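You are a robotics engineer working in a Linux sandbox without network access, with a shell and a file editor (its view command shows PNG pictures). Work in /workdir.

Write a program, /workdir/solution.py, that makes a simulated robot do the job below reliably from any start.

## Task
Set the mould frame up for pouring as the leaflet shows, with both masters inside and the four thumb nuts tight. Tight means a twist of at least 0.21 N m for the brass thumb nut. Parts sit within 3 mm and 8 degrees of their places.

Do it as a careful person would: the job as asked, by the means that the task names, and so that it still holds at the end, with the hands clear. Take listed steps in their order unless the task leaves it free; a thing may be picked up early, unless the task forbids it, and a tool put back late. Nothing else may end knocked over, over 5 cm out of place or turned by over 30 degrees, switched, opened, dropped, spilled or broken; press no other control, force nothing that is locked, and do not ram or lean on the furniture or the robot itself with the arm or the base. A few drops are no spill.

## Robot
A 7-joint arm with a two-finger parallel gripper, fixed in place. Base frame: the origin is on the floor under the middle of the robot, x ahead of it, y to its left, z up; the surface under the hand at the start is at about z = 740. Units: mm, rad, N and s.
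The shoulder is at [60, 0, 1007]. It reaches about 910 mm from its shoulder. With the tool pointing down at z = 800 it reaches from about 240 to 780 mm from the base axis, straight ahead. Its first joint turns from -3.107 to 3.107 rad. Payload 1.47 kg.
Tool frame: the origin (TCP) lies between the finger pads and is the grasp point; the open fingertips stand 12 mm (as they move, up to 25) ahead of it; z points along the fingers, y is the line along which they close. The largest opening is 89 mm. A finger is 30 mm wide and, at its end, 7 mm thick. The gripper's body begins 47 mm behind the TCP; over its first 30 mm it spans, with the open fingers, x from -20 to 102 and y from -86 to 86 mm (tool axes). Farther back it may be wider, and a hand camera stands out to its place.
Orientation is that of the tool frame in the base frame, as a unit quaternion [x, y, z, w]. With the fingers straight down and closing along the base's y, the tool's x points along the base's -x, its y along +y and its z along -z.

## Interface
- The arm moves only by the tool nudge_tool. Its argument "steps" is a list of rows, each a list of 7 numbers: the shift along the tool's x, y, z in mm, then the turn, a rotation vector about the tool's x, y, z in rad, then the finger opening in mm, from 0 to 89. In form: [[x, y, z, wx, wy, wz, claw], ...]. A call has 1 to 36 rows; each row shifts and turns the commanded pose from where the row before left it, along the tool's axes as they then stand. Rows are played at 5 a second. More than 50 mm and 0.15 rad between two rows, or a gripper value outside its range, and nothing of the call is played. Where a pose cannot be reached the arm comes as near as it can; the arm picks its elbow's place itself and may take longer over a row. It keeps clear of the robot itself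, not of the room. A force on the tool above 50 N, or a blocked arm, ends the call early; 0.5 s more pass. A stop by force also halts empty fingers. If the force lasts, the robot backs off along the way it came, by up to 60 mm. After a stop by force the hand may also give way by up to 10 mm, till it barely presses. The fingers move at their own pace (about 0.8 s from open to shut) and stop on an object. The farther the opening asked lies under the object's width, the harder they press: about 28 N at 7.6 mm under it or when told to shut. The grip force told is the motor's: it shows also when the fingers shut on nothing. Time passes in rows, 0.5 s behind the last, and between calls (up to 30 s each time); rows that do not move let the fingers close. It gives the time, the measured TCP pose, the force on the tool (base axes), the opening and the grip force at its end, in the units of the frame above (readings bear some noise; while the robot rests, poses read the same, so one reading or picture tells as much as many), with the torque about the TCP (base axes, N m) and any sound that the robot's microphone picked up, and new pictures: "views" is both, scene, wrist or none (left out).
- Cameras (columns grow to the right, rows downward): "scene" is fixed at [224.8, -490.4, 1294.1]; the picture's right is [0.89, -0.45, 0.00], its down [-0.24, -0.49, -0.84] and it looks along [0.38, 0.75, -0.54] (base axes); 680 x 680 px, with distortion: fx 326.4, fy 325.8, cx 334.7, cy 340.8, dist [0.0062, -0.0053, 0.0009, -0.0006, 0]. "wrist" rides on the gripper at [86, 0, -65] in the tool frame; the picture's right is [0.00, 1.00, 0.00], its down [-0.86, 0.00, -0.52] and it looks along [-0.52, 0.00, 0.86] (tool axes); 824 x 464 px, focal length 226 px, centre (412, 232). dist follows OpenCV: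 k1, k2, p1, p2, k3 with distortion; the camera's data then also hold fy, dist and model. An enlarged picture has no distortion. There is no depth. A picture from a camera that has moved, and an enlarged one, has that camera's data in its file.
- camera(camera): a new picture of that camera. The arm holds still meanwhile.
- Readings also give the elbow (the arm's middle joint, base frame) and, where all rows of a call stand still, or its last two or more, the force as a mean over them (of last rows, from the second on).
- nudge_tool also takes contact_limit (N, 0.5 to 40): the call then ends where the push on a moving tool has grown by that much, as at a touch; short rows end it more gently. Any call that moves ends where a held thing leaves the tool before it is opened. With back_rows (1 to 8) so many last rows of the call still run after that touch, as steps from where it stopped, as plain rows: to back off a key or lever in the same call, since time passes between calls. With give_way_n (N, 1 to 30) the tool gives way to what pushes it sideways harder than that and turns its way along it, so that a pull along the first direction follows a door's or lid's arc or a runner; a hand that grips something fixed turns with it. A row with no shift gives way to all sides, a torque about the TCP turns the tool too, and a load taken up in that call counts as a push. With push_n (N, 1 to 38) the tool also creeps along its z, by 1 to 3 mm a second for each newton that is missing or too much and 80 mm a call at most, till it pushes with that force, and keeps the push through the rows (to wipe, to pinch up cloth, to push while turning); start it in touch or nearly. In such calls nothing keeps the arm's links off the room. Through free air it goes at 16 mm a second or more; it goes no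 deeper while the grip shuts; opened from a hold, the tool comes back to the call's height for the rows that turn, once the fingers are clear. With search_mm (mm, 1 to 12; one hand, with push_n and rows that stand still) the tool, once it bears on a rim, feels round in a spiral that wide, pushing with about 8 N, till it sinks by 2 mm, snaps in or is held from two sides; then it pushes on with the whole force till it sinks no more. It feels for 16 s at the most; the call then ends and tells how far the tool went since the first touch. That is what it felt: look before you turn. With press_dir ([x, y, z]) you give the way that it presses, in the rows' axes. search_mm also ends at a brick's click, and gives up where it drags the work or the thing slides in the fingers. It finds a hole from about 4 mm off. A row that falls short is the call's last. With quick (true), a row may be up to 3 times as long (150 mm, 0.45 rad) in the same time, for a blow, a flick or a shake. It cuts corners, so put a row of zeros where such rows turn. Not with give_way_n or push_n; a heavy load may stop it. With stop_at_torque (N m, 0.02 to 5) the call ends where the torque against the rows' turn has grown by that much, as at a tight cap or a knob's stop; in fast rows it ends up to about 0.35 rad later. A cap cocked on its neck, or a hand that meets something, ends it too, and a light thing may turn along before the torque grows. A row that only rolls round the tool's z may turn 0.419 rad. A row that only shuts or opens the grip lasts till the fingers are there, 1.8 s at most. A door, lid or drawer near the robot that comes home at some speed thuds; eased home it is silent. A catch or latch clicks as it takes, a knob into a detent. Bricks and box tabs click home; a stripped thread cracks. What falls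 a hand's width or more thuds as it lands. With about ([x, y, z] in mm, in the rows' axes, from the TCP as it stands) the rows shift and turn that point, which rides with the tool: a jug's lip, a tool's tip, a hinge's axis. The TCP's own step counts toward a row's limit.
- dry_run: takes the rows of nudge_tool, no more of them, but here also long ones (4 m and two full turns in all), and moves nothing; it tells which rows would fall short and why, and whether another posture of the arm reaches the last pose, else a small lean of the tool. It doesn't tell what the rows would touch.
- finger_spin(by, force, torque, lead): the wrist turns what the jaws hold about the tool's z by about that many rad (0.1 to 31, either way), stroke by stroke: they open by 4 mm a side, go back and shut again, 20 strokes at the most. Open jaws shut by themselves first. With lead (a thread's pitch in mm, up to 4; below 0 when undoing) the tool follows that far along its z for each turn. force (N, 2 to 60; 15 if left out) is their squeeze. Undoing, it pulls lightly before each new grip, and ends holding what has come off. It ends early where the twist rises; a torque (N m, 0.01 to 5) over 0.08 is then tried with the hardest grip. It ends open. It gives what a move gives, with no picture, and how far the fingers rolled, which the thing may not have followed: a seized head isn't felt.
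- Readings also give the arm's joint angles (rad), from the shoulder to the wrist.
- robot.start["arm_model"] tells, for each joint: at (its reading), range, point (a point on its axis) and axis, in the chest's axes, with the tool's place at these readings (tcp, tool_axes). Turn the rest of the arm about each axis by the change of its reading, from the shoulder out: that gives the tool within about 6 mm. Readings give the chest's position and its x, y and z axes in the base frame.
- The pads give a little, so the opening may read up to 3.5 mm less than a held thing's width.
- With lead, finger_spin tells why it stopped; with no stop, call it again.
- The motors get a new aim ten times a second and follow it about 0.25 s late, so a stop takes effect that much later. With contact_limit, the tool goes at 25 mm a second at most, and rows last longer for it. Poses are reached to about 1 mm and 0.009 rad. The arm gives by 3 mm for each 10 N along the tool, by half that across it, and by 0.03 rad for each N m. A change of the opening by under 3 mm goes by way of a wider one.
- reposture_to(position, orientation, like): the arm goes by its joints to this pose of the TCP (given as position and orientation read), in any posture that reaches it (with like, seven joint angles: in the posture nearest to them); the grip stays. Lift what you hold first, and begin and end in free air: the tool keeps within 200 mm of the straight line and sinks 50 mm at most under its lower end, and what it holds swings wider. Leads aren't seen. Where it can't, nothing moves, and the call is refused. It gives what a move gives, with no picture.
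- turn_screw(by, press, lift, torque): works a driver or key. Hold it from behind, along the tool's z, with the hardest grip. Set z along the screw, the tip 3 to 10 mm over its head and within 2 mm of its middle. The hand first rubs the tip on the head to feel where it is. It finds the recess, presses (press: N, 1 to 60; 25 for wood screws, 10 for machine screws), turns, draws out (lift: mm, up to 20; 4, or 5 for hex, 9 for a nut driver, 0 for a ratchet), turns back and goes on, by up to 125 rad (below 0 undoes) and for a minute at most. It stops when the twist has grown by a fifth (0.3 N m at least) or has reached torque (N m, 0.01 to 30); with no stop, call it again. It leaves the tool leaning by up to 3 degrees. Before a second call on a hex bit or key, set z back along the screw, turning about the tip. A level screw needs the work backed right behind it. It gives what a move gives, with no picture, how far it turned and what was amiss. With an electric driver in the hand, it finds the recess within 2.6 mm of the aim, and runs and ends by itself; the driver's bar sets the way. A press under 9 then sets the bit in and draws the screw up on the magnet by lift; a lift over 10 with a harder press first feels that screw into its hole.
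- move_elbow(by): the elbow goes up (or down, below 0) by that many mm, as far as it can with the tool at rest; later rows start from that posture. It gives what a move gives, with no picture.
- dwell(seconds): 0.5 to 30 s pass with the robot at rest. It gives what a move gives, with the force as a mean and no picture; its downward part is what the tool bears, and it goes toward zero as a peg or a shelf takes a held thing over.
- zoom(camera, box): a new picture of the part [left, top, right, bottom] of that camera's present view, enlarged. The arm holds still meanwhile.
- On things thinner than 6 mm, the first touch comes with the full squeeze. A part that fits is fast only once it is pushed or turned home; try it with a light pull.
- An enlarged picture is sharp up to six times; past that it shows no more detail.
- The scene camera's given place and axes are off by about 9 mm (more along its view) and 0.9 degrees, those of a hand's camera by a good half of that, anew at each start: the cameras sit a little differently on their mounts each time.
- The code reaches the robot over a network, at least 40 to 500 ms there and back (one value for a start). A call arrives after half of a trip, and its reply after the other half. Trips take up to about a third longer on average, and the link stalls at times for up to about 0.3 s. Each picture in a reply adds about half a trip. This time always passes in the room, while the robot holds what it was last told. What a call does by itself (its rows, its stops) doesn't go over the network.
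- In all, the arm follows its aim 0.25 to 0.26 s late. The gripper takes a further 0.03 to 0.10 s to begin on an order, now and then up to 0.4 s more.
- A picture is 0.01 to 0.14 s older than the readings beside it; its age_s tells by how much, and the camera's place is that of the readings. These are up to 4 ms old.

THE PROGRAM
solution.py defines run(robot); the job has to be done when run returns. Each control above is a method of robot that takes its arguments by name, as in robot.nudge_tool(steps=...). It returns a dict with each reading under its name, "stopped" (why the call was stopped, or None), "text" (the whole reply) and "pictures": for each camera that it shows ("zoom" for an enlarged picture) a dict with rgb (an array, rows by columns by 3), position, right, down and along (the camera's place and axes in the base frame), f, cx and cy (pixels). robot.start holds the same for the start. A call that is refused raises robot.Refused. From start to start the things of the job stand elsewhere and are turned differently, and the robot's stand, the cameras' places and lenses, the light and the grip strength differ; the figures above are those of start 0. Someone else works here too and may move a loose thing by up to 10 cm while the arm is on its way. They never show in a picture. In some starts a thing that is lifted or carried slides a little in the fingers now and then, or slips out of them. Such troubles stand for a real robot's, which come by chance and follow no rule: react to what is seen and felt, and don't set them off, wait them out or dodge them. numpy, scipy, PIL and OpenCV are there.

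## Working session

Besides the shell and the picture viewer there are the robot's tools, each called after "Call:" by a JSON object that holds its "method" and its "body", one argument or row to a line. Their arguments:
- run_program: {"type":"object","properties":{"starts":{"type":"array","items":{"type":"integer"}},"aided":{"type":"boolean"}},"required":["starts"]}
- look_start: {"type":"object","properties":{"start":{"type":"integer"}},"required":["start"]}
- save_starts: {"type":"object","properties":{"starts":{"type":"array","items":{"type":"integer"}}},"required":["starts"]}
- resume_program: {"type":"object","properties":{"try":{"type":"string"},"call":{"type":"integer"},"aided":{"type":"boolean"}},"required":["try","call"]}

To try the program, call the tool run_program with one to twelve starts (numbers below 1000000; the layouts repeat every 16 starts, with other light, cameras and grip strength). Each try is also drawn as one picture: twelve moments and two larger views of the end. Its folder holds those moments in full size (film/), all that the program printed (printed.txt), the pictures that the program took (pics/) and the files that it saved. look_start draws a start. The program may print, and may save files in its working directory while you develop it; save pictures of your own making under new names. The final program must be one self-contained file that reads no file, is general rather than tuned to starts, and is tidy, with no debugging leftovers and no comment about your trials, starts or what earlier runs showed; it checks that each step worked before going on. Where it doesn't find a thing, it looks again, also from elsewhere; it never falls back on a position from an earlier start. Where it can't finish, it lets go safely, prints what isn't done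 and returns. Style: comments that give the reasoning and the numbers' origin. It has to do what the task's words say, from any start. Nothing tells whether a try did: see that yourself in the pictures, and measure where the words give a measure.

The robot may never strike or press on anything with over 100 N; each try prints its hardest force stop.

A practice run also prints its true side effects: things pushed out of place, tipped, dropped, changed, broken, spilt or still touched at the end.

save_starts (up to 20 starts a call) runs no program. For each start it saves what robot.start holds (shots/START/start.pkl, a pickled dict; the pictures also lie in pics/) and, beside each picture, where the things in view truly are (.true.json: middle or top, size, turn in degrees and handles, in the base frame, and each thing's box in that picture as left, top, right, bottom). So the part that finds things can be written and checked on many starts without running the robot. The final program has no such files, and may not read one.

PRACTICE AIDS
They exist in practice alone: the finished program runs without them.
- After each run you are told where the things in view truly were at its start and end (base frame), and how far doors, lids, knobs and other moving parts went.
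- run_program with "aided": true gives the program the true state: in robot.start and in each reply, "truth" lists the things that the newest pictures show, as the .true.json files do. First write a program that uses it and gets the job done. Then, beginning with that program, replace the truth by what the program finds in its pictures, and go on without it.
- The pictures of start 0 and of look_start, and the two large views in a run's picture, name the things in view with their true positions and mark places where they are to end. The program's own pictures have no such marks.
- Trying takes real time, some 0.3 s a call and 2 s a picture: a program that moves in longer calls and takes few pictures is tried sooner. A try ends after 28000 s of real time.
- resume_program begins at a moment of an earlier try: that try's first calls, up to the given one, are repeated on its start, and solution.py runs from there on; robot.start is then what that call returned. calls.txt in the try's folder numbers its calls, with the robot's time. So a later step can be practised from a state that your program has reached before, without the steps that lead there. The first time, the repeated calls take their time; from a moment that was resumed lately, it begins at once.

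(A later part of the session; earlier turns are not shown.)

```bash
cd /workdir; cat dev/src/g_plan.py
```

```text
# ---------------------------------------------------------------------------------------------------------------------
# Planning grips and ways that keep clear of everything
# ---------------------------------------------------------------------------------------------------------------------

CRUISE = TABLE + ROD_TOP + 24  # nothing but the leaflet is higher than a nut on the tip of a rod
LAST_DROPS = np.array([6.5, 12, 6.5])  # by stance: how high over the table a part may be let go, if the pads are lower
# Points of a pad that may take a part: how far off its middle line, how far from its tip, and a cost.
PAD_POINTS = [(0, 12, 0), (0, 4.5, 0.2), (-10, 4.5, 0.3), (10, 4.5, 0.3), (-12, 3.5, 0.6), (12, 3.5, 0.6),
              (0, 2, 1), (-13.5, 1.5, 1.5), (13.5, 1.5, 1.5)]

Grip = collections.namedtuple("Grip", "pose tool width opening")  # the poses are the part's and the tool's


class Hand:
    """The room that the hand takes up at some opening, with the thing it holds if any."""

    def __init__(self, opening, load=None):
        boxes = gripper_boxes(opening)
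        if load:
            boxes.append((Pose(load.middle, load.pose.R), load.kind.solid.size / 2))
        self.axes = np.float32([frame.R for frame, _ in boxes]).transpose(2, 0, 1).copy()
        self.middles = np.float32([frame.p @ frame.R for frame, _ in boxes]).T[..., None].copy()
        self.halves = np.float32([half for _, half in boxes]).T[..., None].copy()
        self.corners = np.concatenate([frame(box(*half)) for frame, half in boxes])

    def distances(self, points):
        beyond = abs(self.axes @ np.float32(points.T) - self.middles) - self.halves  # by axis, box and point
        return np.sqrt((np.maximum(beyond, 0) ** 2).sum(0).min(0))

    def raised(self, tool, height=CRUISE):
        """The tool lifted till all of the hand is above this height."""
        return tool.shifted(Z * max(0, height - tool(self.corners)[:, 2].min()))


class Obstacles:
    """The things to keep clear of, as points on their surfaces."""

    def __init__(self, things, leaflet):
        self.things, self.leaflet = things, leaflet
        self.points = [np.asfortranarray(thing.skin) for thing in things]
        self.middles = np.array([thing.middle for thing in things])
        self.radii = np.array([norm(thing.kind.solid.size) / 2 for thing in things])

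    def gaps(self, hand, tool, most=25.0):
        """How near the hand or the forearm comes to the table, to the room's wall and to each thing close by."""
        corners, back = tool(hand.corners), tool.inv()
        gaps = [corners[:, 2].min() - TABLE, ROOM_WALL - self.leaflet.inv()(corners)[:, 0].max()]
        low, high = corners.min(0) - most, corners.max(0) + most
        for i in np.nonzero(hand.distances(back(self.middles)) < self.radii + most)[0]:
            points = self.points[i][((self.points[i] > low) & (self.points[i] < high)).all(1)]
            gaps.append(hand.distances(back(points)).min(initial=most))
        if wrist_point(tool)[2] < TABLE + 250:  # a slanting hand brings the forearm, 110 mm thick, down among things
            wrist = wrist_point(tool, 2)
            points, along = np.concatenate(self.points) - wrist, unit(SHOULDER - wrist)
            gaps.append(norm(points - np.clip(points @ along, 0, 250)[:, None] * along).min() - 55)
        return np.minimum(gaps, most)

    def way_out(self, hand, tool):
        """The stops from this pose up above everything: along the pads, aside from under the leaflet's board, up.

        Also gives how near that way comes to the board.
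        """
        top, low, side = hand.raised(tool), withdrawn(tool, 35), np.sign(self.leaflet.inv()(tool.p)[1])
        low, stand, ways = min(low, top, key=lambda pose: pose.p[2]), Obstacles([Thing(LEAFLET, self.leaflet)], self.leaflet), []
        for aside in (0, 10, 20, 30):
            out = low.shifted(self.leaflet.R @ (-aside, side * aside, 0))
            stops = [low, out, hand.raised(out)]
            gap = min([stand.gaps(hand, pose)[2:].min(initial=25) for pose in way_through(stops, 15)
                       if self.leaflet.inv()(pose(hand.corners))[:, 0].max() > 0], default=25)
            ways.append((stops if norm((out.p - tool.p)[:2]) > 1.5 else [top], gap))
            if gap > 6:
                break
        return max(ways, key=lambda way: way[1])

    def best_of(self, choices, hand, margin=0.8, surcharge=lambda tool: 0):
        """Of (tool pose, cost) pairs, the pose that the hand can best come down to, or None; and its whole cost.

        surcharge gives a further cost that is too slow to work out for all of them.
        """
        best, least = None, np.inf
        for tool, cost in sorted(choices, key=lambda choice: choice[1]):
            if cost < least and in_reach(tool):
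                gaps, roll, back = self.gaps(hand, tool), roll_used(tool), bent_back(tool)
                cost += 0.01 * roll + max(0, roll - 2.5) + max(0, norm(wrist_point(tool) - SHOULDER) - 638) / 12
                cost += 0.3 * back + (1 / np.maximum(gaps[1:], 0.1) - 1 / 25).sum()
                if (cost < least and gaps.min() > margin
                        and all(self.gaps(hand, withdrawn(tool, up)).min() > margin for up in (10, 22, 35))):
                    stops, gap = self.way_out(hand, tool)
                    if gap > 1.5 and all(in_reach(stop) and bent_back(stop) == back for stop in stops):
                        cost += 2 / gap - 2 / 25 + norm((stops[-1].p - tool.p)[:2]) / 50 + surcharge(tool)
                        best, least = min((best, least), (tool, cost), key=lambda choice: choice[1])
        return best, least

    def grip_for(self, part, surcharge):
        """The best grip on the part, or None; the fingers open less widely for it where there is little room.

        surcharge gives a further cost for the tool's pose and the part's.
        """
        def on_closing(tool):
            return surcharge(tool, pose) if self.gaps(Hand(width), tool)[2:].all() else np.inf  # it would nip another

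        best, least = None, np.inf
        for slanting, pose in itertools.product((False, True), part.alike_poses()):
            for width, choices in grips_on(part.kind, pose, slanting).items() if least > slanting else ():
                for spare, extra in ((14, 0), (7, 1), (4, 2.5)):
                    tool, cost = self.best_of([(tool, cost + extra) for tool, cost in choices if cost + extra < least],
                                              Hand(width + spare), 0.8, on_closing)
                    if cost < least:
                        best, least = Grip(pose, tool, width, width + spare), cost
        return best

    def shifts_for(self, part, on_table):
        """Ways to slide the part: how far into the open each takes it, the spot that leads, and the part's motion.

        A wall that is led by one end swings about the other. A round part soon rolls out from under a finger.
        """
        kind, skin = part.kind, part.skin
        points = np.concatenate(self.points)
        others = cKDTree(points[points[:, 2] > skin[:, 2].min() + 3, :2])
        deepest = min(gap_under(skin, self.things), 0) - 1.5
        for x, way in itertools.product({0, kind.corner, -kind.corner}, np.arange(24) * 15 * DEG):
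            spot, moves, shifts = part.middle + x * part.pose.R[:, 0], [Pose()], []
            swing = np.sign(x) * np.cross(part.pose.R[:, 0], level(way))[2] / (kind.radius + abs(x))
            for length in range(5, 150 if kind.period else 26, 5):
                moves = moves + [Pose().turned(Z * np.arctan(swing * length), spot).shifted(length * level(way))]
                there = moves[-1](skin[::3])
                if gap_under(there, self.things) < deepest or not on_table(moves[-1](part.middle)):
                    break
                room = np.minimum(others.query(there[:, :2])[0] / 16, 1)
                shifts.append((room.min() + 2 * room.mean() - length / 500 - abs(x) / 500, spot, moves))
            yield from sorted(shifts, key=lambda shift: shift[0])[-1:]

    def shove_for(self, part, on_table):
        """The way for shut fingertips that slide the part into the open, or None; and whether they are on top of it.

        Pushing from behind is the surer way, as a part follows a finger on top of it only by friction.
        """
        hand, shifts = Hand(SHUT), sorted(self.shifts_for(part, on_table), key=lambda shift: -shift[0])
        drags = [(merit - 0.22, True, spot, moves) for merit, spot, moves in shifts]
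        pushes = [(merit, False, spot, moves) for merit, spot, moves in shifts
                  if part.kind.period and len(moves) > 3 and norm(spot - part.middle) < 1]
        for _, on_top, spot, moves in sorted(drags[:16] + pushes[:8], key=lambda shove: -shove[0]):
            ahead = unit(moves[1](spot) - spot)
            moves = moves if on_top else [Pose(5 * k * ahead) for k in range(len(moves) + 2)]

            def blocked(start):
                clear = all(in_reach(move @ start) and self.gaps(hand, move @ start).min() > 1 for move in moves[::-3])
                return 0 if clear else np.inf

            tool, _ = self.best_of(tips_on_top(part, spot) if on_top else tips_behind(part, ahead), hand, 1, blocked)
            if tool:
                return [move @ tool for move in moves], on_top
        return None, False

    def route(self, hand, start, goal):
        """A way between two raised poses: straight, or else higher or nearer to the robot, round the leaflet.

        It is to keep 12 mm clear; from an end that has less room than that, it has to lead steadily into the open.
        """
        ends, ways = [(end.p, self.gaps(hand, end).min()) for end in (start, goal)], []
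        for back, up in ((0, 0), (0, 50), (70, 30), (140, 30), (70, 120), (160, 120), (70, 200)):
            detour = [end.shifted(Z * up - self.leaflet.R[:, 0] * back) for end in (start, goal) if up]
            stops = [start, *filter(in_reach, detour), goal]
            share = min(self.gaps(hand, pose).min() / min(12, *[0.8 * gap + norm(pose.p - p) / 15 + 0.1 for p, gap in ends])
                        for pose in way_through(stops, 15))
            ways.append((share, way_through(stops)))
            if share > 1:
                break
        share, way = max(ways, key=lambda pair: pair[0])
        if share < 0.3:
            raise Trouble("there is no clear way for the hand")
        return way


def shut_tips(first_yaw=0.0):
    """Tool poses with the shut fingertips at the origin, and a cost for each."""
    return [(Pose(R=tool_axes(first_yaw + yaw, tilt)) @ Pose(-Z * tip_reach(SHUT)), 2 * tilt)
            for yaw, tilt in itertools.product(np.arange(24) * 15 * DEG, (0, 0.3, 0.6))]


def tips_on_top(part, spot):
    hand, skin = Hand(SHUT), part.skin
    for (tips, cost), aside in itertools.product(shut_tips(), (0, -10, 10, -15, 15)):
        tool = tips.shifted(spot + 90 * Z + aside * tips.R[:, 0])
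        for _ in range(5):  # down onto the part
            tool = tool.shifted(-Z * hand.distances(tool.inv()(skin)).min())
        yield tool, cost + abs(aside) / 20


def tips_behind(part, ahead):
    hand, skin = Hand(SHUT), part.skin
    for aside in np.array([0, -0.25, 0.25, -0.5, 0.5]) * min(part.kind.radius, 44):
        line = skin[abs((skin - part.middle) @ np.cross(Z, ahead) - aside) < 5]
        for (tips, cost), depth in itertools.product(shut_tips(heading(ahead)), (15, 5) if len(line) else ()):
            tool = hand.raised(tips.shifted(line[np.argmin(line @ ahead)] - 20 * ahead - depth * Z), TABLE + 1.5)
            if hand.distances(tool.inv()(skin[::3])).min() > 1:
                yield tool, cost + abs(tips.R[:, 0] @ ahead) + abs(aside) / 15 + 5 / depth


def straight_grips(kind):
    """The tool's pose in the part's frame, the width between the pads and a cost, for grips from straight above."""
    frame = upright(Z * (kind.tips + tip_reach(kind.width)), kind.across)
    return [(frame @ Pose(X * x, tool_axes(0)), kind.width, 0.05 * abs(x)) for x in (0, -6, 6)]


@functools.cache
def slanting_grips(kind):
    """The same for grips that reach farther, or pick up what has fallen over: by its sides, or else by its ends.

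    They take the part with the middle of the pads or, where that would bring them too low, with a corner of them.
    Each further regrip that one makes necessary adds to its cost.
    """
    tilts = np.unique(np.outer((-DEG, DEG), (0, 12, 20, 28, 36, 45, 54, 62, 68, 80, 90, 105, 112, 118, 126, 144, 180)))
    handles = [(upright((x, 0, kind.waist), kind.across), kind.width, tilts) for x in {0, kind.corner, -kind.corner}]
    handles += [(Pose((kind.corner, 0, kind.height / 2), np.column_stack([side * Y, side * Z, X])), kind.height,
                 tilts if kind.period else [0]) for side in (1, -1)]
    grips = []
    for handle, width, tilts in handles:
        hand = Hand(width + 4)
        for tilt, (x, depth, cost) in itertools.product(tilts, PAD_POINTS):
            grip = handle @ Pose(R=tool_axes(0, tilt)) @ Pose((x, 0, depth - tip_reach(width)))
            if hand.distances(grip.inv()(kind.skin[::2])).min() > 0:
                ups = np.array([stance[np.argmin(stance @ grip.R[:, 2])] for stance in kind.stances])
                slants = np.arccos(np.clip(-ups @ grip.R[:, 2], -1, 1))
                room = (grip(hand.corners) @ ups.T).min(0) - (kind.solid.corners @ ups.T).min(0)
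                for regrips in np.nonzero((room > 1 - LAST_DROPS[:len(ups)]) & (slants < 69 * DEG))[0][:1]:
                    cost += 1 + 2 * slants[regrips] + 4 * regrips + (width != kind.width) + 0.5 * bool(handle.p[0])
                    grips.append((grip, width, cost))
    return grips


def grips_on(kind, pose, slanting):
    """For each width between the pads, the tool poses that hold a part with this pose, and their costs."""
    frames = [pose @ upright((0, 0, 0), yaw) for yaw in kind.turns((3 if slanting else 10) * DEG)]
    hands = {width: Hand(width + 4) for width in (kind.width, kind.height)}
    choices = {width: [] for width in hands}
    for grip, width, cost in slanting_grips(kind) if slanting else straight_grips(kind):
        for tool in (frame @ grip for frame in frames if frame.R[2] @ grip.R[:, 2] < -0.35):
            least = max(0, TABLE + 1 - tool(hands[width].corners)[:, 2].min())
            awkward = abs(tool.R[2, 1]) + max(0, -tool.R[2, 0])  # pads that lean, or the camera under the hand
            choices[width] += [(tool.shifted(Z * lift), cost + 0.4 * lift + awkward)
                               for lift in (least, least + 2.5) if lift < (min(3.6, kind.girth / 3) if slanting else 5.5)]
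    return choices
```

```bash
cd /workdir; cat dev/src/a_head.py dev/src/b_parts.py
```

```text
"""Sets the mould frame up for pouring, in the leaflet's order.

Keys, masters, corner posts, short walls, long walls, top plate, thumb nuts, funnel.

All finding is done with the wrist camera, whose mount is first calibrated on the mould's floor. Things are found
roughly by colour in wide pictures, then to a few tenths of a millimetre by fitting their outline in enlarged ones.
Each part is looked at before the grasp, in the fingers and in its place. Units: mm, rad, N, s.
"""
import collections
import contextlib
import functools
import itertools

import cv2
import numpy as np
from scipy.optimize import least_squares
from scipy.spatial import ConvexHull, cKDTree
from scipy.spatial.transform import Rotation

X, Y, Z = np.eye(3)
DEG = np.pi / 180


class Trouble(Exception):
    """A step did not work out; the text says which and how."""


class FellShort(Trouble):
    """The arm has come only part of the way, without touching anything."""


# ---------------------------------------------------------------------------------------------------------------------
# Geometry
# ---------------------------------------------------------------------------------------------------------------------

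def norm(v):
    return np.linalg.norm(v, axis=-1)


def unit(v):
    return v / np.maximum(norm(v), 1e-9)[..., None]


def wrap(angle, period=2 * np.pi):
    return (angle + period / 2) % period - period / 2


def turn(vector):
    return cv2.Rodrigues(np.asarray(vector, float))[0]


def turn_vector(matrix):
    return Rotation.from_matrix(matrix).as_rotvec()


def level(angle):
    """The horizontal unit vector with this heading."""
    return np.array([np.cos(angle), np.sin(angle), 0.0])


def heading(v):
    return np.arctan2(v[1], v[0])


class Pose:
    """A rigid frame: place p and axes R (as columns). Calling it takes points from that frame to its parent."""

    def __init__(self, p=(0, 0, 0), R=np.eye(3)):
        self.p, self.R = np.array(p, float), np.array(R, float)

    def __call__(self, points):
        return np.asarray(points, float) @ self.R.T + self.p

    def __matmul__(self, other):
        return Pose(self(other.p), self.R @ other.R)

    def inv(self):
        return Pose(-self.p @ self.R, self.R.T)

    def shifted(self, by):
        return Pose(self.p + by, self.R)

    def turned(self, vector, about):
        R = turn(vector)
        return Pose(R @ (self.p - about) + about, R @ self.R)

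    @property
    def yaw(self):
        return heading(self.R[:, 0])

    @property
    def lean(self):
        """The angle between its z axis and straight up."""
        return np.arccos(np.clip(self.R[2, 2], -1, 1))


def upright(p, yaw=0.0):
    return Pose(p, turn(Z * yaw))


def tool_axes(yaw, tilt=0.0):
    """Fingers down with the camera toward the heading yaw, then swung by tilt toward the camera's side."""
    return turn(Z * yaw) @ np.diag([1.0, -1.0, -1.0]) @ turn(Y * tilt)


def box(x, y, z):
    """The corners of a box; each extent is (from, to) or a half width."""
    return np.array(list(itertools.product(*[(-e, e) if np.isscalar(e) else e for e in (x, y, z)])), float)


def lathe(*profile, sides=32):
    """The corners of a convex solid of revolution with this (radius, height) profile."""
    ring = np.array([level(a) for a in np.arange(sides) * 2 * np.pi / sides])
    return np.concatenate([ring * r + Z * h for r, h in profile])


class Solid:
    """A shape made of convex pieces, each given by its corners."""

    def __init__(self, *pieces):
        self.pieces = pieces
        self.hulls = [ConvexHull(piece) for piece in pieces]
        self.planes = [np.unique(hull.equations.round(5), axis=0) for hull in self.hulls]
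        self.corners = np.concatenate(pieces)
        self.middle = (self.corners.min(0) + self.corners.max(0)) / 2
        self.size = np.ptp(self.corners, axis=0)

    def distances(self, points):
        """About how far the points are outside the solid; below 0 inside."""
        return np.min([(points @ planes[:, :3].T + planes[:, 3]).max(1) for planes in self.planes], axis=0)

    def hides(self, eye, points, margin=0.0):
        """Which points lie behind the solid, grown by margin, for this eye (all in the solid's frame)."""
        hidden = np.zeros(len(points), bool)
        for planes in self.planes:
            outside = planes[:, :3] @ eye + planes[:, 3] - margin
            closing = (eye - points) @ planes[:, :3].T
            crossing = outside / np.where(abs(closing) < 1e-9, 1e-9, closing)
            enters = np.where(closing >= 0, crossing, 0).max(1)
            leaves = np.where(closing < 0, crossing, 1).min(1)
            hidden |= np.maximum(enters, 0) < np.minimum(leaves, 1)
        return hidden

    def skin(self, spacing):
        """Points that cover the surface, at most about this far apart."""
        points = []
        for piece, hull in zip(self.pieces, self.hulls):
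            for a, b, c in piece[hull.simplices]:
                n = int(max(norm(b - a), norm(c - a), norm(c - b)) / spacing * 1.5) + 1
                i, j = np.nonzero(np.add.outer(np.arange(n + 1), np.arange(n + 1)) <= n)
                points.append(a + np.outer(i / n, b - a) + np.outer(j / n, c - a))
        points = np.concatenate([self.corners] + points)
        return points[np.unique(np.round(points / spacing * 1.3), axis=0, return_index=True)[1]]


# ---------------------------------------------------------------------------------------------------------------------
# The hand and the things of the job
# ---------------------------------------------------------------------------------------------------------------------

def gripper_boxes(opening):
    """The hand as boxes (frame, half sizes) in the tool frame, measured in pictures of it and by touch."""
    tip, half = tip_reach(opening), opening / 2

    def block(x, y, z):
        corners = box(x, y, z)
        return Pose(corners.mean(0)), np.ptp(corners, axis=0) / 2

    def link(a, b, wide):
        a, b = np.array([0, *a]), np.array([0, *b])
        return Pose((a + b) / 2, turn(X * np.arctan2(*(b - a)[:0:-1]))), np.array([wide, norm(b - a) / 2 + 5, 6])

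    boxes = [block((-22, 31), 52, (-190, -47)), block(38, 40, (-190, -70)),  # the oval body
             block((-57, -30), 25, (-120, -78)),  # connector
             block((66, 110), 16, (-102, -55)), block((30, 80), 6, (-125, -80)),  # camera and its bracket
             block(48, 48, (-300, -190))]  # wrist
    knuckle = np.array([52 + 0.3 * opening, -38 - 0.3 * opening])
    for side in (1, -1):
        inner, outer = (side * (half + 11), tip - 46), (side * (half + 26), tip - 61)
        boxes += [block(15.5, (side * half, side * (half + 7)), (tip - 39, tip)),  # pad
                  block(8, (side * (half + 7), side * (half + 13.5)), (tip - 46, tip - 8)),  # its backing
                  link(inner, (side * 20, -76), 14), link(inner, outer, 9), link(outer, knuckle * (side, 1), 9)]
    return boxes


@functools.cache
def gripper_solid(opening):
    """What the hand's own camera can see of the hand."""
    boxes = gripper_boxes(opening)
    return Solid(*[frame(box(*half)) for frame, half in boxes[:1] + boxes[6:]])


def rim(height, depth, outlines=(), holes=(), spacing=3.0):
    """Points along the edges of a level face, the way out of the face at each, and how deep its side walls go.

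    An outline is a list of corners with the face on its left; a hole is (x, y, radius).
    """
    points, outward = [], []
    for corners in outlines:
        corners = np.array([(*corner, height) for corner in corners], float)
        for a, b in zip(corners, np.roll(corners, -1, 0)):
            n = max(2, int(norm(b - a) / spacing))
            points += [a + (b - a) * (i + 1) / (n + 1) for i in range(n)]
            outward += [np.cross(unit(b - a), Z)] * n
    for x, y, radius in holes:
        n = max(16, int(2 * np.pi * radius / spacing))
        for angle in np.arange(n) * 2 * np.pi / n:
            points.append((x, y, height) + radius * level(angle))
            outward.append(-level(angle))
    return np.array(points), np.array(outward), depth


def mirrored(*corners):
    """The whole outline of a shape with two mirror lines, from its corners in the first quadrant."""
    half = list(corners) + [(-x, y) for x, y in corners[::-1]]
    return half + [(-x, -y) for x, y in half]


def chroma(colours):
    """Red and blue against green, as logarithms: these don't change with the brightness."""
    logs = np.log(colours + 6.0)
    return logs[..., 0] - logs[..., 1], logs[..., 2] - logs[..., 1]


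def ramp(value, zero, one):
    return np.clip((value - zero) / (one - zero), 0, 1)


def tinted(*tints, strictness=1.0):
    """A function that tells how much colours lean from grey toward one of these (red, blue) chromas, from 0 to 1."""
    def likeness(colours):
        red, blue = chroma(colours)
        leans = [(red * r + blue * b - strictness * abs(red * b - blue * r)) / (r * r + b * b) for r, b in tints]
        return ramp(np.max(leans, axis=0), 0.25, 0.55)
    return likeness


def black(colours):
    red, blue = chroma(colours)
    return ramp(colours.max(-1), 115, 75) * ramp(np.hypot(red + 0.03, blue - 0.1), 0.35, 0.2)


def anodised(colours):
    """Black, or the grey of a black face that mirrors the lamp; that is bluer than a shadow on the mat."""
    red, blue = chroma(colours)
    sheen = ramp(colours.max(-1), 145, 125) * ramp(np.hypot(red + 0.01, blue - 0.17), 0.11, 0.06)
    return np.maximum(black(colours), sheen)


def acrylic(colours):
    """The clear walls take about a seventh of the red out of what lies behind them."""
    red, blue = chroma(colours)
    return ramp(red + 0.3 * blue, -0.04, -0.085) * ramp(red, -0.42, -0.3) * ramp(abs(blue - 0.1), 0.16, 0.12)


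def either_way(*axes):
    return np.array([sign * axis for axis in axes for sign in (1, -1)])


def round_stances(tilt):
    """A round part stands on its foot, lies at this tilt, or is upside down."""
    return [Z[None], lathe((np.sin(tilt * DEG), np.cos(tilt * DEG)), sides=120), -Z[None]]


class Kind:
    """A sort of thing. Its frame has the origin under its middle and z up, as it stands in the mould."""

    count = 1
    period = 0.0  # it looks the same when turned by this; 0 if it is round
    rim = None  # the edges to fit, if not the silhouette
    samples = 140  # points on its silhouette
    distinct = 0.8  # how much it speaks against an edge that the far side has the thing's colour too
    good = 0.5  # the least quality of a fit that counts as seeing it
    marks = ()  # heights at which it shows its colour to the survey
    width = 0.0  # where the fingers take it by its sides
    tips = 0.0  # how high on it the fingertips stand in a straight grip
    waist = 0.0  # the height at which a slanting grip takes it
    corner = 0.0  # how far from its middle, along x, such a grip may take it too
    across = 0.0  # the heading of the pads on it
    wobble = 0.003  # how far it may lean toward a pad in the grip
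    straddle = 2.0  # the opening at which the fingertips rest on its top
    stances = ()  # the ways to set it down, best first: for each, the directions in it that may then point up

    def __init__(self, name, solid, likeness, **more):
        self.name, self.solid, self.likeness, self.mark_likeness = name, solid, likeness, likeness
        self.radius, self.height = norm(solid.corners[:, :2]).max(), solid.corners[:, 2].max()
        self.sure = more.get("good", self.good) + 0.15  # the same where a shadow might pass for it
        self.__dict__.update(more)

    def skin(self):
        return self.solid.skin(np.clip(self.radius / 20, 3, 10))

    @property
    def core(self):
        """Points well inside it."""
        return np.concatenate([0.6 * piece + 0.4 * piece.mean(0) for piece in self.solid.pieces])

    @property
    def girth(self):
        """About how high it is when it has fallen over."""
        return min(self.width, self.height)

    def turns(self, step=10 * DEG):
        return np.arange(0, 2 * np.pi - 0.01, self.period or step)

    def centred(self, middle, R):
        return Pose(middle - R @ self.solid.middle, R)

    def resting(self, spot, R):
        """Its pose when it lies with these axes on level ground, with its middle over this spot."""
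        return Pose(spot - R @ self.solid.middle * (1, 1, 0) - Z * (self.solid.corners @ R[2]).min(), R)


def toppled(R, stance):
    """A part's axes turned the shortest way into this stance."""
    up = R @ stance[np.argmax(stance @ R[2])] + 1e-6 * X
    return turn(unit(np.cross(up, Z)) * np.arctan2(norm(up[:2]), up[2])) @ R


# Sizes and colours were measured in calibrated, enlarged pictures of the parts; white paper has a brightness of 200.
TABLE = 740.0
SEAT, FLOOR_TOP, PLATE_SEAT, PLATE_TOP, ROD_TOP = 16.5, 24.0, 76.5, 84.5, 97.0  # heights in the mould frame
RODS = [(x, y) for x in (-65, 65) for y in (-50, 50)]
KEY_HOLES = [(x, y) for x in (-40, 40) for y in (-30, 30)]
FLOOR_HOLES = [(x, y, 5.5) for x, y in KEY_HOLES] + [(-22, 0, 12.5), (24, 0, 9.5)]
RACK_PITCH, RACK_FLOOR = 37.0, 8.0
RACK_SLOTS = (np.arange(4) - 1.5) * RACK_PITCH
RACK_RIBS = [slot + side for slot in RACK_SLOTS for side in (-6.8, 6.8)]
LEAFLET_SLOPE = 60 * DEG
BOARD = Pose(R=turn(-Y * LEAFLET_SLOPE))  # the leaflet's board on its stand
ROOM_WALL = 190.0  # behind the leaflet's foot, less 10 mm in case the stand is askew

FLOOR = Kind("mould floor", Solid(box(61.9, 46.9, (SEAT, FLOOR_TOP))), None,
             rim=rim(FLOOR_TOP, 8, [mirrored((61.9, 38.4), (53.4, 38.4), (53.4, 46.9))], FLOOR_HOLES))
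BASE = Kind("mould frame base", Solid(box(85, 70, (0, SEAT)), *FLOOR.solid.pieces,
                                      *[lathe((3, SEAT), (3, ROD_TOP), sides=8) + (*rod, 0) for rod in RODS]), None)
LEAFLET_BOARD = Kind("leaflet", Solid(box((7, 307), 210, (-3, 0))), None,
                     rim=rim(0, 0, [[(7, -210), (307, -210), (307, 210), (7, 210)]], spacing=10))
LEAFLET = Kind("leaflet", Solid(np.r_[box((-3, 7), 210, 0), box((153, 163), 210, (270, 270))],  # board
                                np.r_[box((0, 200), 135, 0), box((153, 170), 135, (270, 270))],  # its props
                                box((0, 200), 210, (0, 5))), None)  # foot

WOOD = tinted((0.23, -0.33))
RACK = Kind("rack", Solid(box(45, 70.5, (0, RACK_FLOOR)), *[box(45, 3.6, (0, 20)) + Y * rib for rib in RACK_RIBS]),
            WOOD, rim=rim(20, 12, [np.array(mirrored((45, 3.6))) + (0, rib) for rib in RACK_RIBS], spacing=4),
            distinct=0.0, width=21, tips=14.5,  # it is taken by a pair of ribs
            mark_likeness=acrylic, marks=(22, 40, 62))  # the survey finds it by its walls
CRADLE = Kind("cradle", Solid(*[box(6, 70, (0, 14)) + X * x for x in (-43, 43)],
                              *[box(37, 6, (0, 8)) + Y * y for y in (-59, 59)]), WOOD)
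BLOCK = Kind("wooden block", Solid(box(20, 20, (0, 30))), WOOD, period=np.pi / 2, marks=(10, 25), good=0.4)

KEY = Kind("blue key", Solid(lathe((4.5, 0), (5, 0.6), (5, 8)), lathe((6.9, 8), (6.9, 18.9), (5.7, 20.6), (3, 22))),
           tinted((-0.41, 0.46)), count=4, marks=(10, 17), width=14, tips=10.2, waist=14, stances=round_stances(90))
TOADSTOOL = Kind("toadstool master", Solid(lathe((11.8, 0), (11.8, 8), (12.7, 14), (10, 28)),
                                           lathe((16.2, 28.3), (16.2, 31.3), (12.5, 38), (7.1, 42), (2, 44.5))),
                 tinted((0.7, -0.07), (0.1, -0.25)), mark_likeness=tinted((0.7, -0.07)), marks=(32, 38),
                 width=33, tips=23.5, waist=30, good=0.25, wobble=0.05, stances=round_stances(81))
ACORN = Kind("acorn master", Solid(lathe((8.8, 0), (8.8, 10)), lathe((11.8, 10), (14, 15), (13.8, 20)),
                                   lathe((12.6, 20), (12.6, 31), (10.3, 36), (6, 40), (1, 44))),
             tinted((0.3, -0.52), (0.35, -0.2)), marks=(25, 35), width=25.2, tips=23.5, waist=28,
             stances=round_stances(101))
POST = Kind("corner post", Solid(box(5.4, 5.4, (0, 60)), *[box(3.9, 3.9, (0, 60)) + (x, y, 0)
                                                           for x in (-7.05, 7.05) for y in (-7.05, 7.05)]),
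            anodised, mark_likeness=black, count=4, period=np.pi / 2, marks=(10, 30, 52), width=22, tips=33, waist=48,
            good=0.35, straddle=14, stances=[either_way(Z), either_way(X, Y)], distinct=0.4)  # shadows are black too
WALLS = SHORT_WALL, LONG_WALL = [
    Kind(name, Solid(box(half, 2.5, (0, 59))), acrylic, count=2, period=np.pi, samples=400, width=5, tips=37, waist=48,
         corner=half - 20, good=0.35, stances=[either_way(Z), either_way(X), either_way(Y)])
    for name, half in (("short wall", 44), ("long wall", 59))]
PLATE = Kind("top plate", Solid(box(12, 37, (0, 8)), *[box(13, 37, (0, 8)) + X * x for x in (-65, 65)],
                                *[box(78, 13, (0, 8)) + Y * y for y in (-50, 50)]),
             tinted((-1.0, 0.1)), period=np.pi, width=24, tips=-4, waist=4, across=np.pi / 2,
             marks=(20,), stances=[either_way(Z)],
             rim=rim(8, 8, [mirrored((78, 63))] + [np.array(mirrored((20, 37))[::-1]) + (x, 0) for x in (-32, 32)],
                     [(*rod, 4.1) for rod in RODS] + [(0, 0, 5.7)]))
NUT = Kind("thumb nut", Solid(lathe((7, 0), (7, 4.3)), lathe((13.7, 4.3), (13.7, 13.4))),
           tinted((0.21, -0.92), strictness=1.5), count=4, marks=(7, 12), width=27.5, tips=3.5, waist=8.5, good=0.4,
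           sure=0.45, stances=round_stances(90),
           rim=rim(13.4, 9, [[13.7 * level(a)[:2] for a in np.arange(24) * 15 * DEG]], [(0, 0, 3.5)]))
ROD_TIP = Kind("rod", Solid(lathe((3, 0), (3, 11.5), (2.2, 12.5), sides=16)),
               lambda colours: 1 - PLATE.likeness(colours))
FUNNEL = Kind("funnel", Solid(lathe((5, 0), (5, 19)), lathe((8.3, 19), (8.3, 23)),
                              lathe((8.3, 23), (20, 39.6), (20, 49.7))),
              tinted((0.75, -1.05), (0.42, -0.4)), mark_likeness=tinted((0.75, -1.05)), marks=(35, 45),
              width=39.5, tips=36, waist=44.5, good=0.35, straddle=28, stances=round_stances(69))


class Thing:
    """Something on the table or in the mould, where it was last seen."""

    def __init__(self, kind, pose, stray=False):
        self.kind, self.pose = kind, pose
        self.stray = stray  # it has been dropped or moved
        self.stuck = []  # directions in which it would not slide from where it lies
        self.width = kind.width  # between the pads, while it is held

    @property
    def middle(self):
        return self.pose(self.kind.solid.middle)

    @property
    def surroundings(self):
        """The corners of a box round it with 6 mm to spare, to aim an enlarged picture at."""
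        return self.pose(self.kind.solid.middle + box(*(self.kind.solid.size / 2 + 6)))

    @property
    def skin(self):
        return self.pose(self.kind.skin)

    @property
    def top(self):
        return self.pose(self.kind.solid.corners)[:, 2].max()

    def alike_poses(self):
        """Its pose, and that with its other end taken for the top if both ends are alike; none that is upside down."""
        if len(self.kind.stances[0]) == 1:
            return [self.pose]
        poses = self.pose, self.kind.centred(self.middle, self.pose.R * (1, -1, -1))
        return [pose for pose in poses if pose.lean < 110 * DEG]

    def distances(self, points):
        return self.kind.solid.distances(self.pose.inv()(points))

    def covers(self, spot):
        """Whether it stands over or under this spot."""
        back = self.pose.inv()
        return Solid(self.kind.solid.corners).hides(back(spot + 500 * Z), back(spot[None] - 200 * Z))[0]


def move_together(things, pose):
    """Slides the first thing, which stands upright, to this pose; the others go along with it."""
    change = upright(pose.p, pose.yaw - things[0].pose.yaw) @ Pose(-things[0].pose.p)
    for thing in things:
        thing.pose = change @ thing.pose
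```

```bash
cd /workdir; cat dev/src/c_arm.py dev/src/d_view.py
```

```text
# ---------------------------------------------------------------------------------------------------------------------
# The arm
# ---------------------------------------------------------------------------------------------------------------------

SHOULDER = np.array([60.0, 0.0, 1007.0])
SHUT, WIDE_OPEN = 2.0, 89.0
ROLL_LIMIT = 2.9  # the last joint ends at 3.05 rad either way
STRETCH = 648.0  # upper arm and forearm together, by the arm model


def tip_reach(opening):
    """How far the fingertips stand ahead of the TCP: 12 mm when wide open, and they swing on 55 mm links."""
    return np.sqrt(55.0 ** 2 - (opening / 2 - 9.0) ** 2) - 30.0


def bearing(p):
    return heading(p - SHOULDER)


def forearm_axes(wrist):
    """The forearm's axes, z along it, when it ends at this point with the elbow up.

    By the arm model it is 298 mm to the elbow and 351 on to the wrist, 12.75 degrees off the forearm's axis.
    """
    far = norm(wrist - SHOULDER)
    slope = np.arccos((wrist - SHOULDER)[2] / far) + np.arccos(min((far ** 2 + 351 ** 2 - 298 ** 2) / (702 * far), 1))
    return turn(Z * bearing(wrist)) @ turn(Y * (slope + 12.75 * DEG))


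def wrist_point(tool, rounds=0):
    """Where the forearm ends: by the arm model 247 mm behind the TCP and 76 mm off the tool's axis, robot side.

    With the hand askew, that offset swings round with the forearm; each round takes that into account more closely.
    """
    ahead = tool.R[:, 2]
    behind = tool.p - 247 * ahead
    side = level(bearing(behind))
    for k in range(rounds + 1):
        out = forearm_axes(behind - 76 * side)[:, 2] if k else side
        out = unit(out - ahead * (out @ ahead))
        side = out * np.sign(out @ side)
    return behind - 76 * side


def roll_and_swing(tool):
    """The tool's orientation as the wrist's roll (0: camera away from the robot) and a swing from straight down.

    Both are taken in axes that turn with the arm, x pointing away from the robot.
    """
    R = turn(-Z * bearing(tool.p)) @ tool.R
    axis = np.cross(-Z, R[:, 2])
    swing = unit(axis) * np.arctan2(norm(axis), -R[2, 2])
    return heading(turn(-swing) @ R[:, 0]), swing


def rolled_and_swung(p, roll, swing):
    return Pose(p, turn(Z * bearing(p)) @ turn(swing) @ tool_axes(roll))


def wrist_angles(tool):
    """About what the last three joints read in this pose, with the elbow up and the hand bent forward."""
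    R, roll = forearm_axes(wrist_point(tool)).T @ tool.R, roll_and_swing(tool)[0]
    return heading(R[:, 2]), np.arccos(min(R[2, 2], 1)), wrap(roll - heading(R[2])) - roll


def bent_back(tool):
    """Whether the hand slants so far outward that it has passed the line of the forearm."""
    return abs(wrist_angles(tool)[0]) > 145 * DEG


def roll_used(tool):
    roll = abs(roll_and_swing(tool)[0])
    return roll if bent_back(tool) else max(roll, abs(wrist_angles(tool)[2]))


def in_reach(tool):
    """Whether the arm can take this pose.

    With the wrist under 165 mm from the shoulder, the elbow folds up. With the hand nearly in line with the forearm,
    or past it and askew, the wrist swings round into its stops.
    """
    wrist = wrist_point(tool) - SHOULDER
    if not (165 < norm(wrist) < STRETCH and norm(wrist[:2]) > 110 and tool.lean > 110 * DEG):
        return False
    twist, bend, _ = wrist_angles(tool)
    return bend > 0.22 and (abs(twist) < 115 * DEG or bent_back(tool) and bend < 1.5) and roll_used(tool) < ROLL_LIMIT


def withdrawn(tool, by):
    """The tool lifted by this much along its pads, so that these clear a part that leans between them."""
    up = Z - tool.R[:, 1] * tool.R[2, 1]
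    return tool.shifted(by * up / up[2])


def drawn_in(tool):
    """The tool drawn toward the robot by as much as the arm would be overstretched."""
    return tool.shifted(-1.1 * level(bearing(tool.p)) * max(0, norm(wrist_point(tool) - SHOULDER) - STRETCH))


def way_between(a, b, step=45.0):
    """Poses from a to b on a straight line, one for each row, with the wrist rolling the way that its joint allows."""
    (roll_a, swing_a), (roll_b, swing_b) = roll_and_swing(a), roll_and_swing(b)
    for n in itertools.count(max(1, int(np.ceil(norm(b.p - a.p) / step)), int(abs(roll_b - roll_a) / 0.2))):
        way = [a] + [rolled_and_swung(a.p + s * (b.p - a.p), roll_a + s * (roll_b - roll_a),
                                      swing_a + s * (swing_b - swing_a)) for s in np.arange(1, n + 1) / n]
        if all(np.trace(c.R.T @ d.R) > 1 + 2 * np.cos(0.145) for c, d in zip(way, way[1:])):
            return way[1:]


def way_through(stops, step=45.0):
    return [pose for a, b in zip(stops, stops[1:]) for pose in way_between(a, b, step)]


class Arm:
    """Moves the tool by its measured pose and keeps the latest readings."""

    def __init__(self, robot):
        self.robot = robot
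        self.claw = WIDE_OPEN
        self.note(robot.start)

    def note(self, reply):
        self.reply = reply
        self.tool = Pose(reply["position"], Rotation.from_quat(reply["orientation"]).as_matrix())
        self.force = np.array(reply.get("mean force", reply["force"]), float)
        self.width, self.angles = reply["grip_width"], np.array(reply["joint angles"])
        return reply["stopped"]

    def call(self, control, **arguments):
        """Works one of the robot's controls; returns why it was stopped, or None."""
        try:
            return self.note(getattr(self.robot, control)(**arguments))
        except self.robot.Refused as refusal:
            raise Trouble(f"the robot refused a call: {refusal}") from refusal

    def play(self, way, **options):
        """Runs the tool through these poses, a row for each; returns why it was stopped, or None."""
        rows = []
        for a, b in zip([self.tool] + way, way):
            step = a.inv() @ b
            rows.append([round(float(v), 5) for v in (*step.p, *turn_vector(step.R), self.claw)])
        for first in range(0, len(rows), 36):
            if self.call("nudge_tool", steps=rows[first:first + 36], **options):
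                return self.reply["stopped"]
            # Right after the elbow has been moved, a way may end some 10 mm off even though it is within reach.
            allowed = 9 if "out of reach" in self.reply["text"] else 25
            if "push_n" not in options and norm(self.tool.p - way[:first + 36][-1].p) > allowed:
                raise FellShort("the arm fell short of a pose")
        return None

    def move(self, goal, step=45.0, **options):
        return self.play(way_between(self.tool, goal, step), **options)

    def press(self, way, force, **options):
        """Runs the tool through these poses while it pushes straight down with this force."""
        self.play(way, push_n=force, press_dir=(-self.tool.R[2]).tolist(), **options)

    def rest(self):
        self.call("dwell", seconds=0.5)

    def grip(self, opening):
        self.claw = float(np.clip(opening, 0, WIDE_OPEN))
        self.play([self.tool])

    def settle(self, goal, across=0.3, along=0.8, angle=0.004, tries=8, point=(0, 0, 0)):
        """Corrects the pose until this point of the tool is where the goal puts it.

        A move ends some 0.4 mm off at random, and the joints stick on corrections under 1 mm till these add up, so it
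        takes a few tries to land within a fit's play.
        """
        for _ in range(tries):
            miss = goal(point) - self.tool(point)
            twist = norm(turn_vector(goal.R @ self.tool.R.T))
            if norm(miss[:2]) < across and abs(miss[2]) < along and twist < angle:
                break
            self.move(goal if twist > angle / 2 else self.tool.shifted(miss))

    def lift_elbow(self):
        """The elbow drifts sideways over many moves, which uses up the wrist's roll; this brings it back up."""
        elbow = np.array(self.reply["elbow"]) - SHOULDER
        if abs(elbow @ level(bearing(wrist_point(self.tool)) + np.pi / 2)) > 75:
            self.call("move_elbow", by=150)

    def unwind(self, low, high):
        """Rolls the tool till the last joint is between these angles."""
        by = np.clip(self.angles[6], low, high) - self.angles[6]
        rolls = np.linspace(0, by, int(np.ceil(abs(by) / 0.14)) + 1)[1:]
        self.play([self.tool @ upright((0, 0, 0), roll) for roll in rolls])

    def reposture(self, goal, angles):
        """Goes by its joints to this pose and posture. It takes stages, as the robot refuses a long way at once."""
        way = way_between(self.tool, goal)
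        stages = int(abs(angles - self.angles).max() / 0.7) + 1
        for k, like in enumerate(np.linspace(self.angles, angles, stages + 1)[1:], 1):
            pose = way[(len(way) - 1) * k // stages]
            if self.call("reposture_to", position=pose.p.tolist(), like=like.tolist(),
                         orientation=Rotation.from_matrix(pose.R).as_quat().tolist()):
                raise Trouble("the arm was stopped on its way: " + self.reply["stopped"])

    def wound_up(self):
        """Whether the upper arm or the forearm is twisted by more than about a quarter turn."""
        return abs(self.angles[2]) > 1.7 or abs(self.angles[4]) > 2


# ---------------------------------------------------------------------------------------------------------------------
# The wrist camera
# ---------------------------------------------------------------------------------------------------------------------

# The camera in the tool frame as the robot's data give it. Its true seat is found anew at each start.
NOMINAL_MOUNT = Pose([86.26, 0, -64.6], turn(-Y * np.arctan2(0.5169, 0.856)) @ turn(Z * np.pi / 2))


class View:
    """One wrist picture, with the tool's pose and the fingers' opening at that moment."""

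    def __init__(self, eye, picture, tool, opening):
        self.eye, self.tool, self.opening = eye, tool, opening
        self.rgb = picture["rgb"]
        self.f = picture["f"]
        self.centre = np.array([picture["cx"], picture["cy"]]) - 0.5  # cx and cy count from the first pixel's corner
        self.size = np.array(self.rgb.shape[1::-1])
        axes = np.column_stack([picture["right"], picture["down"], picture["along"]])
        self.told = Pose(picture["position"], Rotation.from_matrix(axes).as_matrix()) @ NOMINAL_MOUNT.inv()
        self.axes = turn(turn_vector(tool.R @ self.told.R.T) / 2) @ self.told.R

    @property
    def hand(self):
        """The tool's pose as the mean of the arm's reading and the camera's data, whose noises are independent."""
        return Pose((self.told.p - self.eye.offset + self.tool.p) / 2, self.axes)

    @property
    def camera(self):
        return self.hand @ self.eye.mount

    def project(self, points, camera=None):
        seen = (camera or self.camera).inv()(points)
        return seen[..., :2] / np.maximum(seen[..., 2:], 1.0) * self.f + self.centre

    def rays(self, pixels):
        flat = (np.asarray(pixels, float) - self.centre) / self.f
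        return unit(np.concatenate([flat, np.ones_like(flat[..., :1])], -1) @ self.camera.R.T)

    def shows(self, points, border=3):
        """Which points are in the picture and not behind the gripper."""
        pixels = self.project(points)
        shown = ((pixels > border) & (pixels < self.size - 1 - border)).all(-1)
        in_tool = self.hand.inv()(points[shown])
        shown[shown] = ~gripper_solid(round(self.opening)).hides(self.eye.mount.p, in_tool, 0.6)
        return shown

    @property
    def open_part(self):
        """A mask of the pixels that the gripper leaves free."""
        mask = np.ones(self.rgb.shape[:2], np.uint8)
        for piece in gripper_solid(round(self.opening)).pieces:
            cv2.fillConvexPoly(mask, cv2.convexHull(self.project(piece, self.eye.mount).astype(np.int32)), 0)
        return cv2.erode(mask, np.ones((5, 5)))

    def colours(self, pixels, blur=0.7):
        """The picture's colours at these pixels (an array of rows by columns by 2), freed of the colour cast."""
        image = cv2.GaussianBlur(self.rgb.astype(np.float32), (0, 0), blur)
        pixels = pixels.astype(np.float32)
        sampled = cv2.remap(image, pixels[..., 0], pixels[..., 1], cv2.INTER_LINEAR, borderMode=cv2.BORDER_REPLICATE)
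        return sampled * self.eye.gains.astype(np.float32)


class Eye:
    """Takes wrist pictures and holds what is learnt about the camera."""

    def __init__(self, arm):
        self.arm = arm
        self.mount = NOMINAL_MOUNT
        self.gains = np.ones(3)
        self.offset = np.zeros(3)  # the camera's data and the arm's readings differ by a constant of about 1 mm
        self.offsets = []
        self.wide = self.view(arm.robot.start["pictures"]["wrist"])

    def view(self, picture):
        view = View(self, picture, self.arm.tool, self.arm.width)
        self.offsets.append(view.told.p - view.tool.p)
        self.offset = np.median(self.offsets, axis=0)
        return view

    def look(self, at=None):
        """A wide picture, or the largest enlargement that holds all the points given."""
        self.arm.rest()
        if at is None:
            return self.view(self.arm.robot.camera(camera="wrist")["pictures"]["wrist"])
        size = self.wide.size
        pixels = np.clip(self.wide.project(at, self.arm.tool @ self.mount), 0, size)
        low, high = pixels.min(0), pixels.max(0)
        span = size * np.clip(((high - low) / size).max(), 1 / 6, 0.95)  # past six times there is no more detail
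        corner = np.clip((low + high - span) / 2, 0, size - span)
        reply = self.arm.robot.zoom(camera="wrist", box=[float(v) for v in (*corner, *(corner + span))])
        return self.view(reply["pictures"]["zoom"])

    def aimed(self, target, yaw, tilt, distance, off_axis=0.0):
        """The tool's pose from which the target is this far away and off_axis (rad) above the picture's middle."""
        R = tool_axes(yaw, tilt)
        return Pose(target - R @ self.mount(distance * np.array([0, -np.sin(off_axis), np.cos(off_axis)])), R)
```

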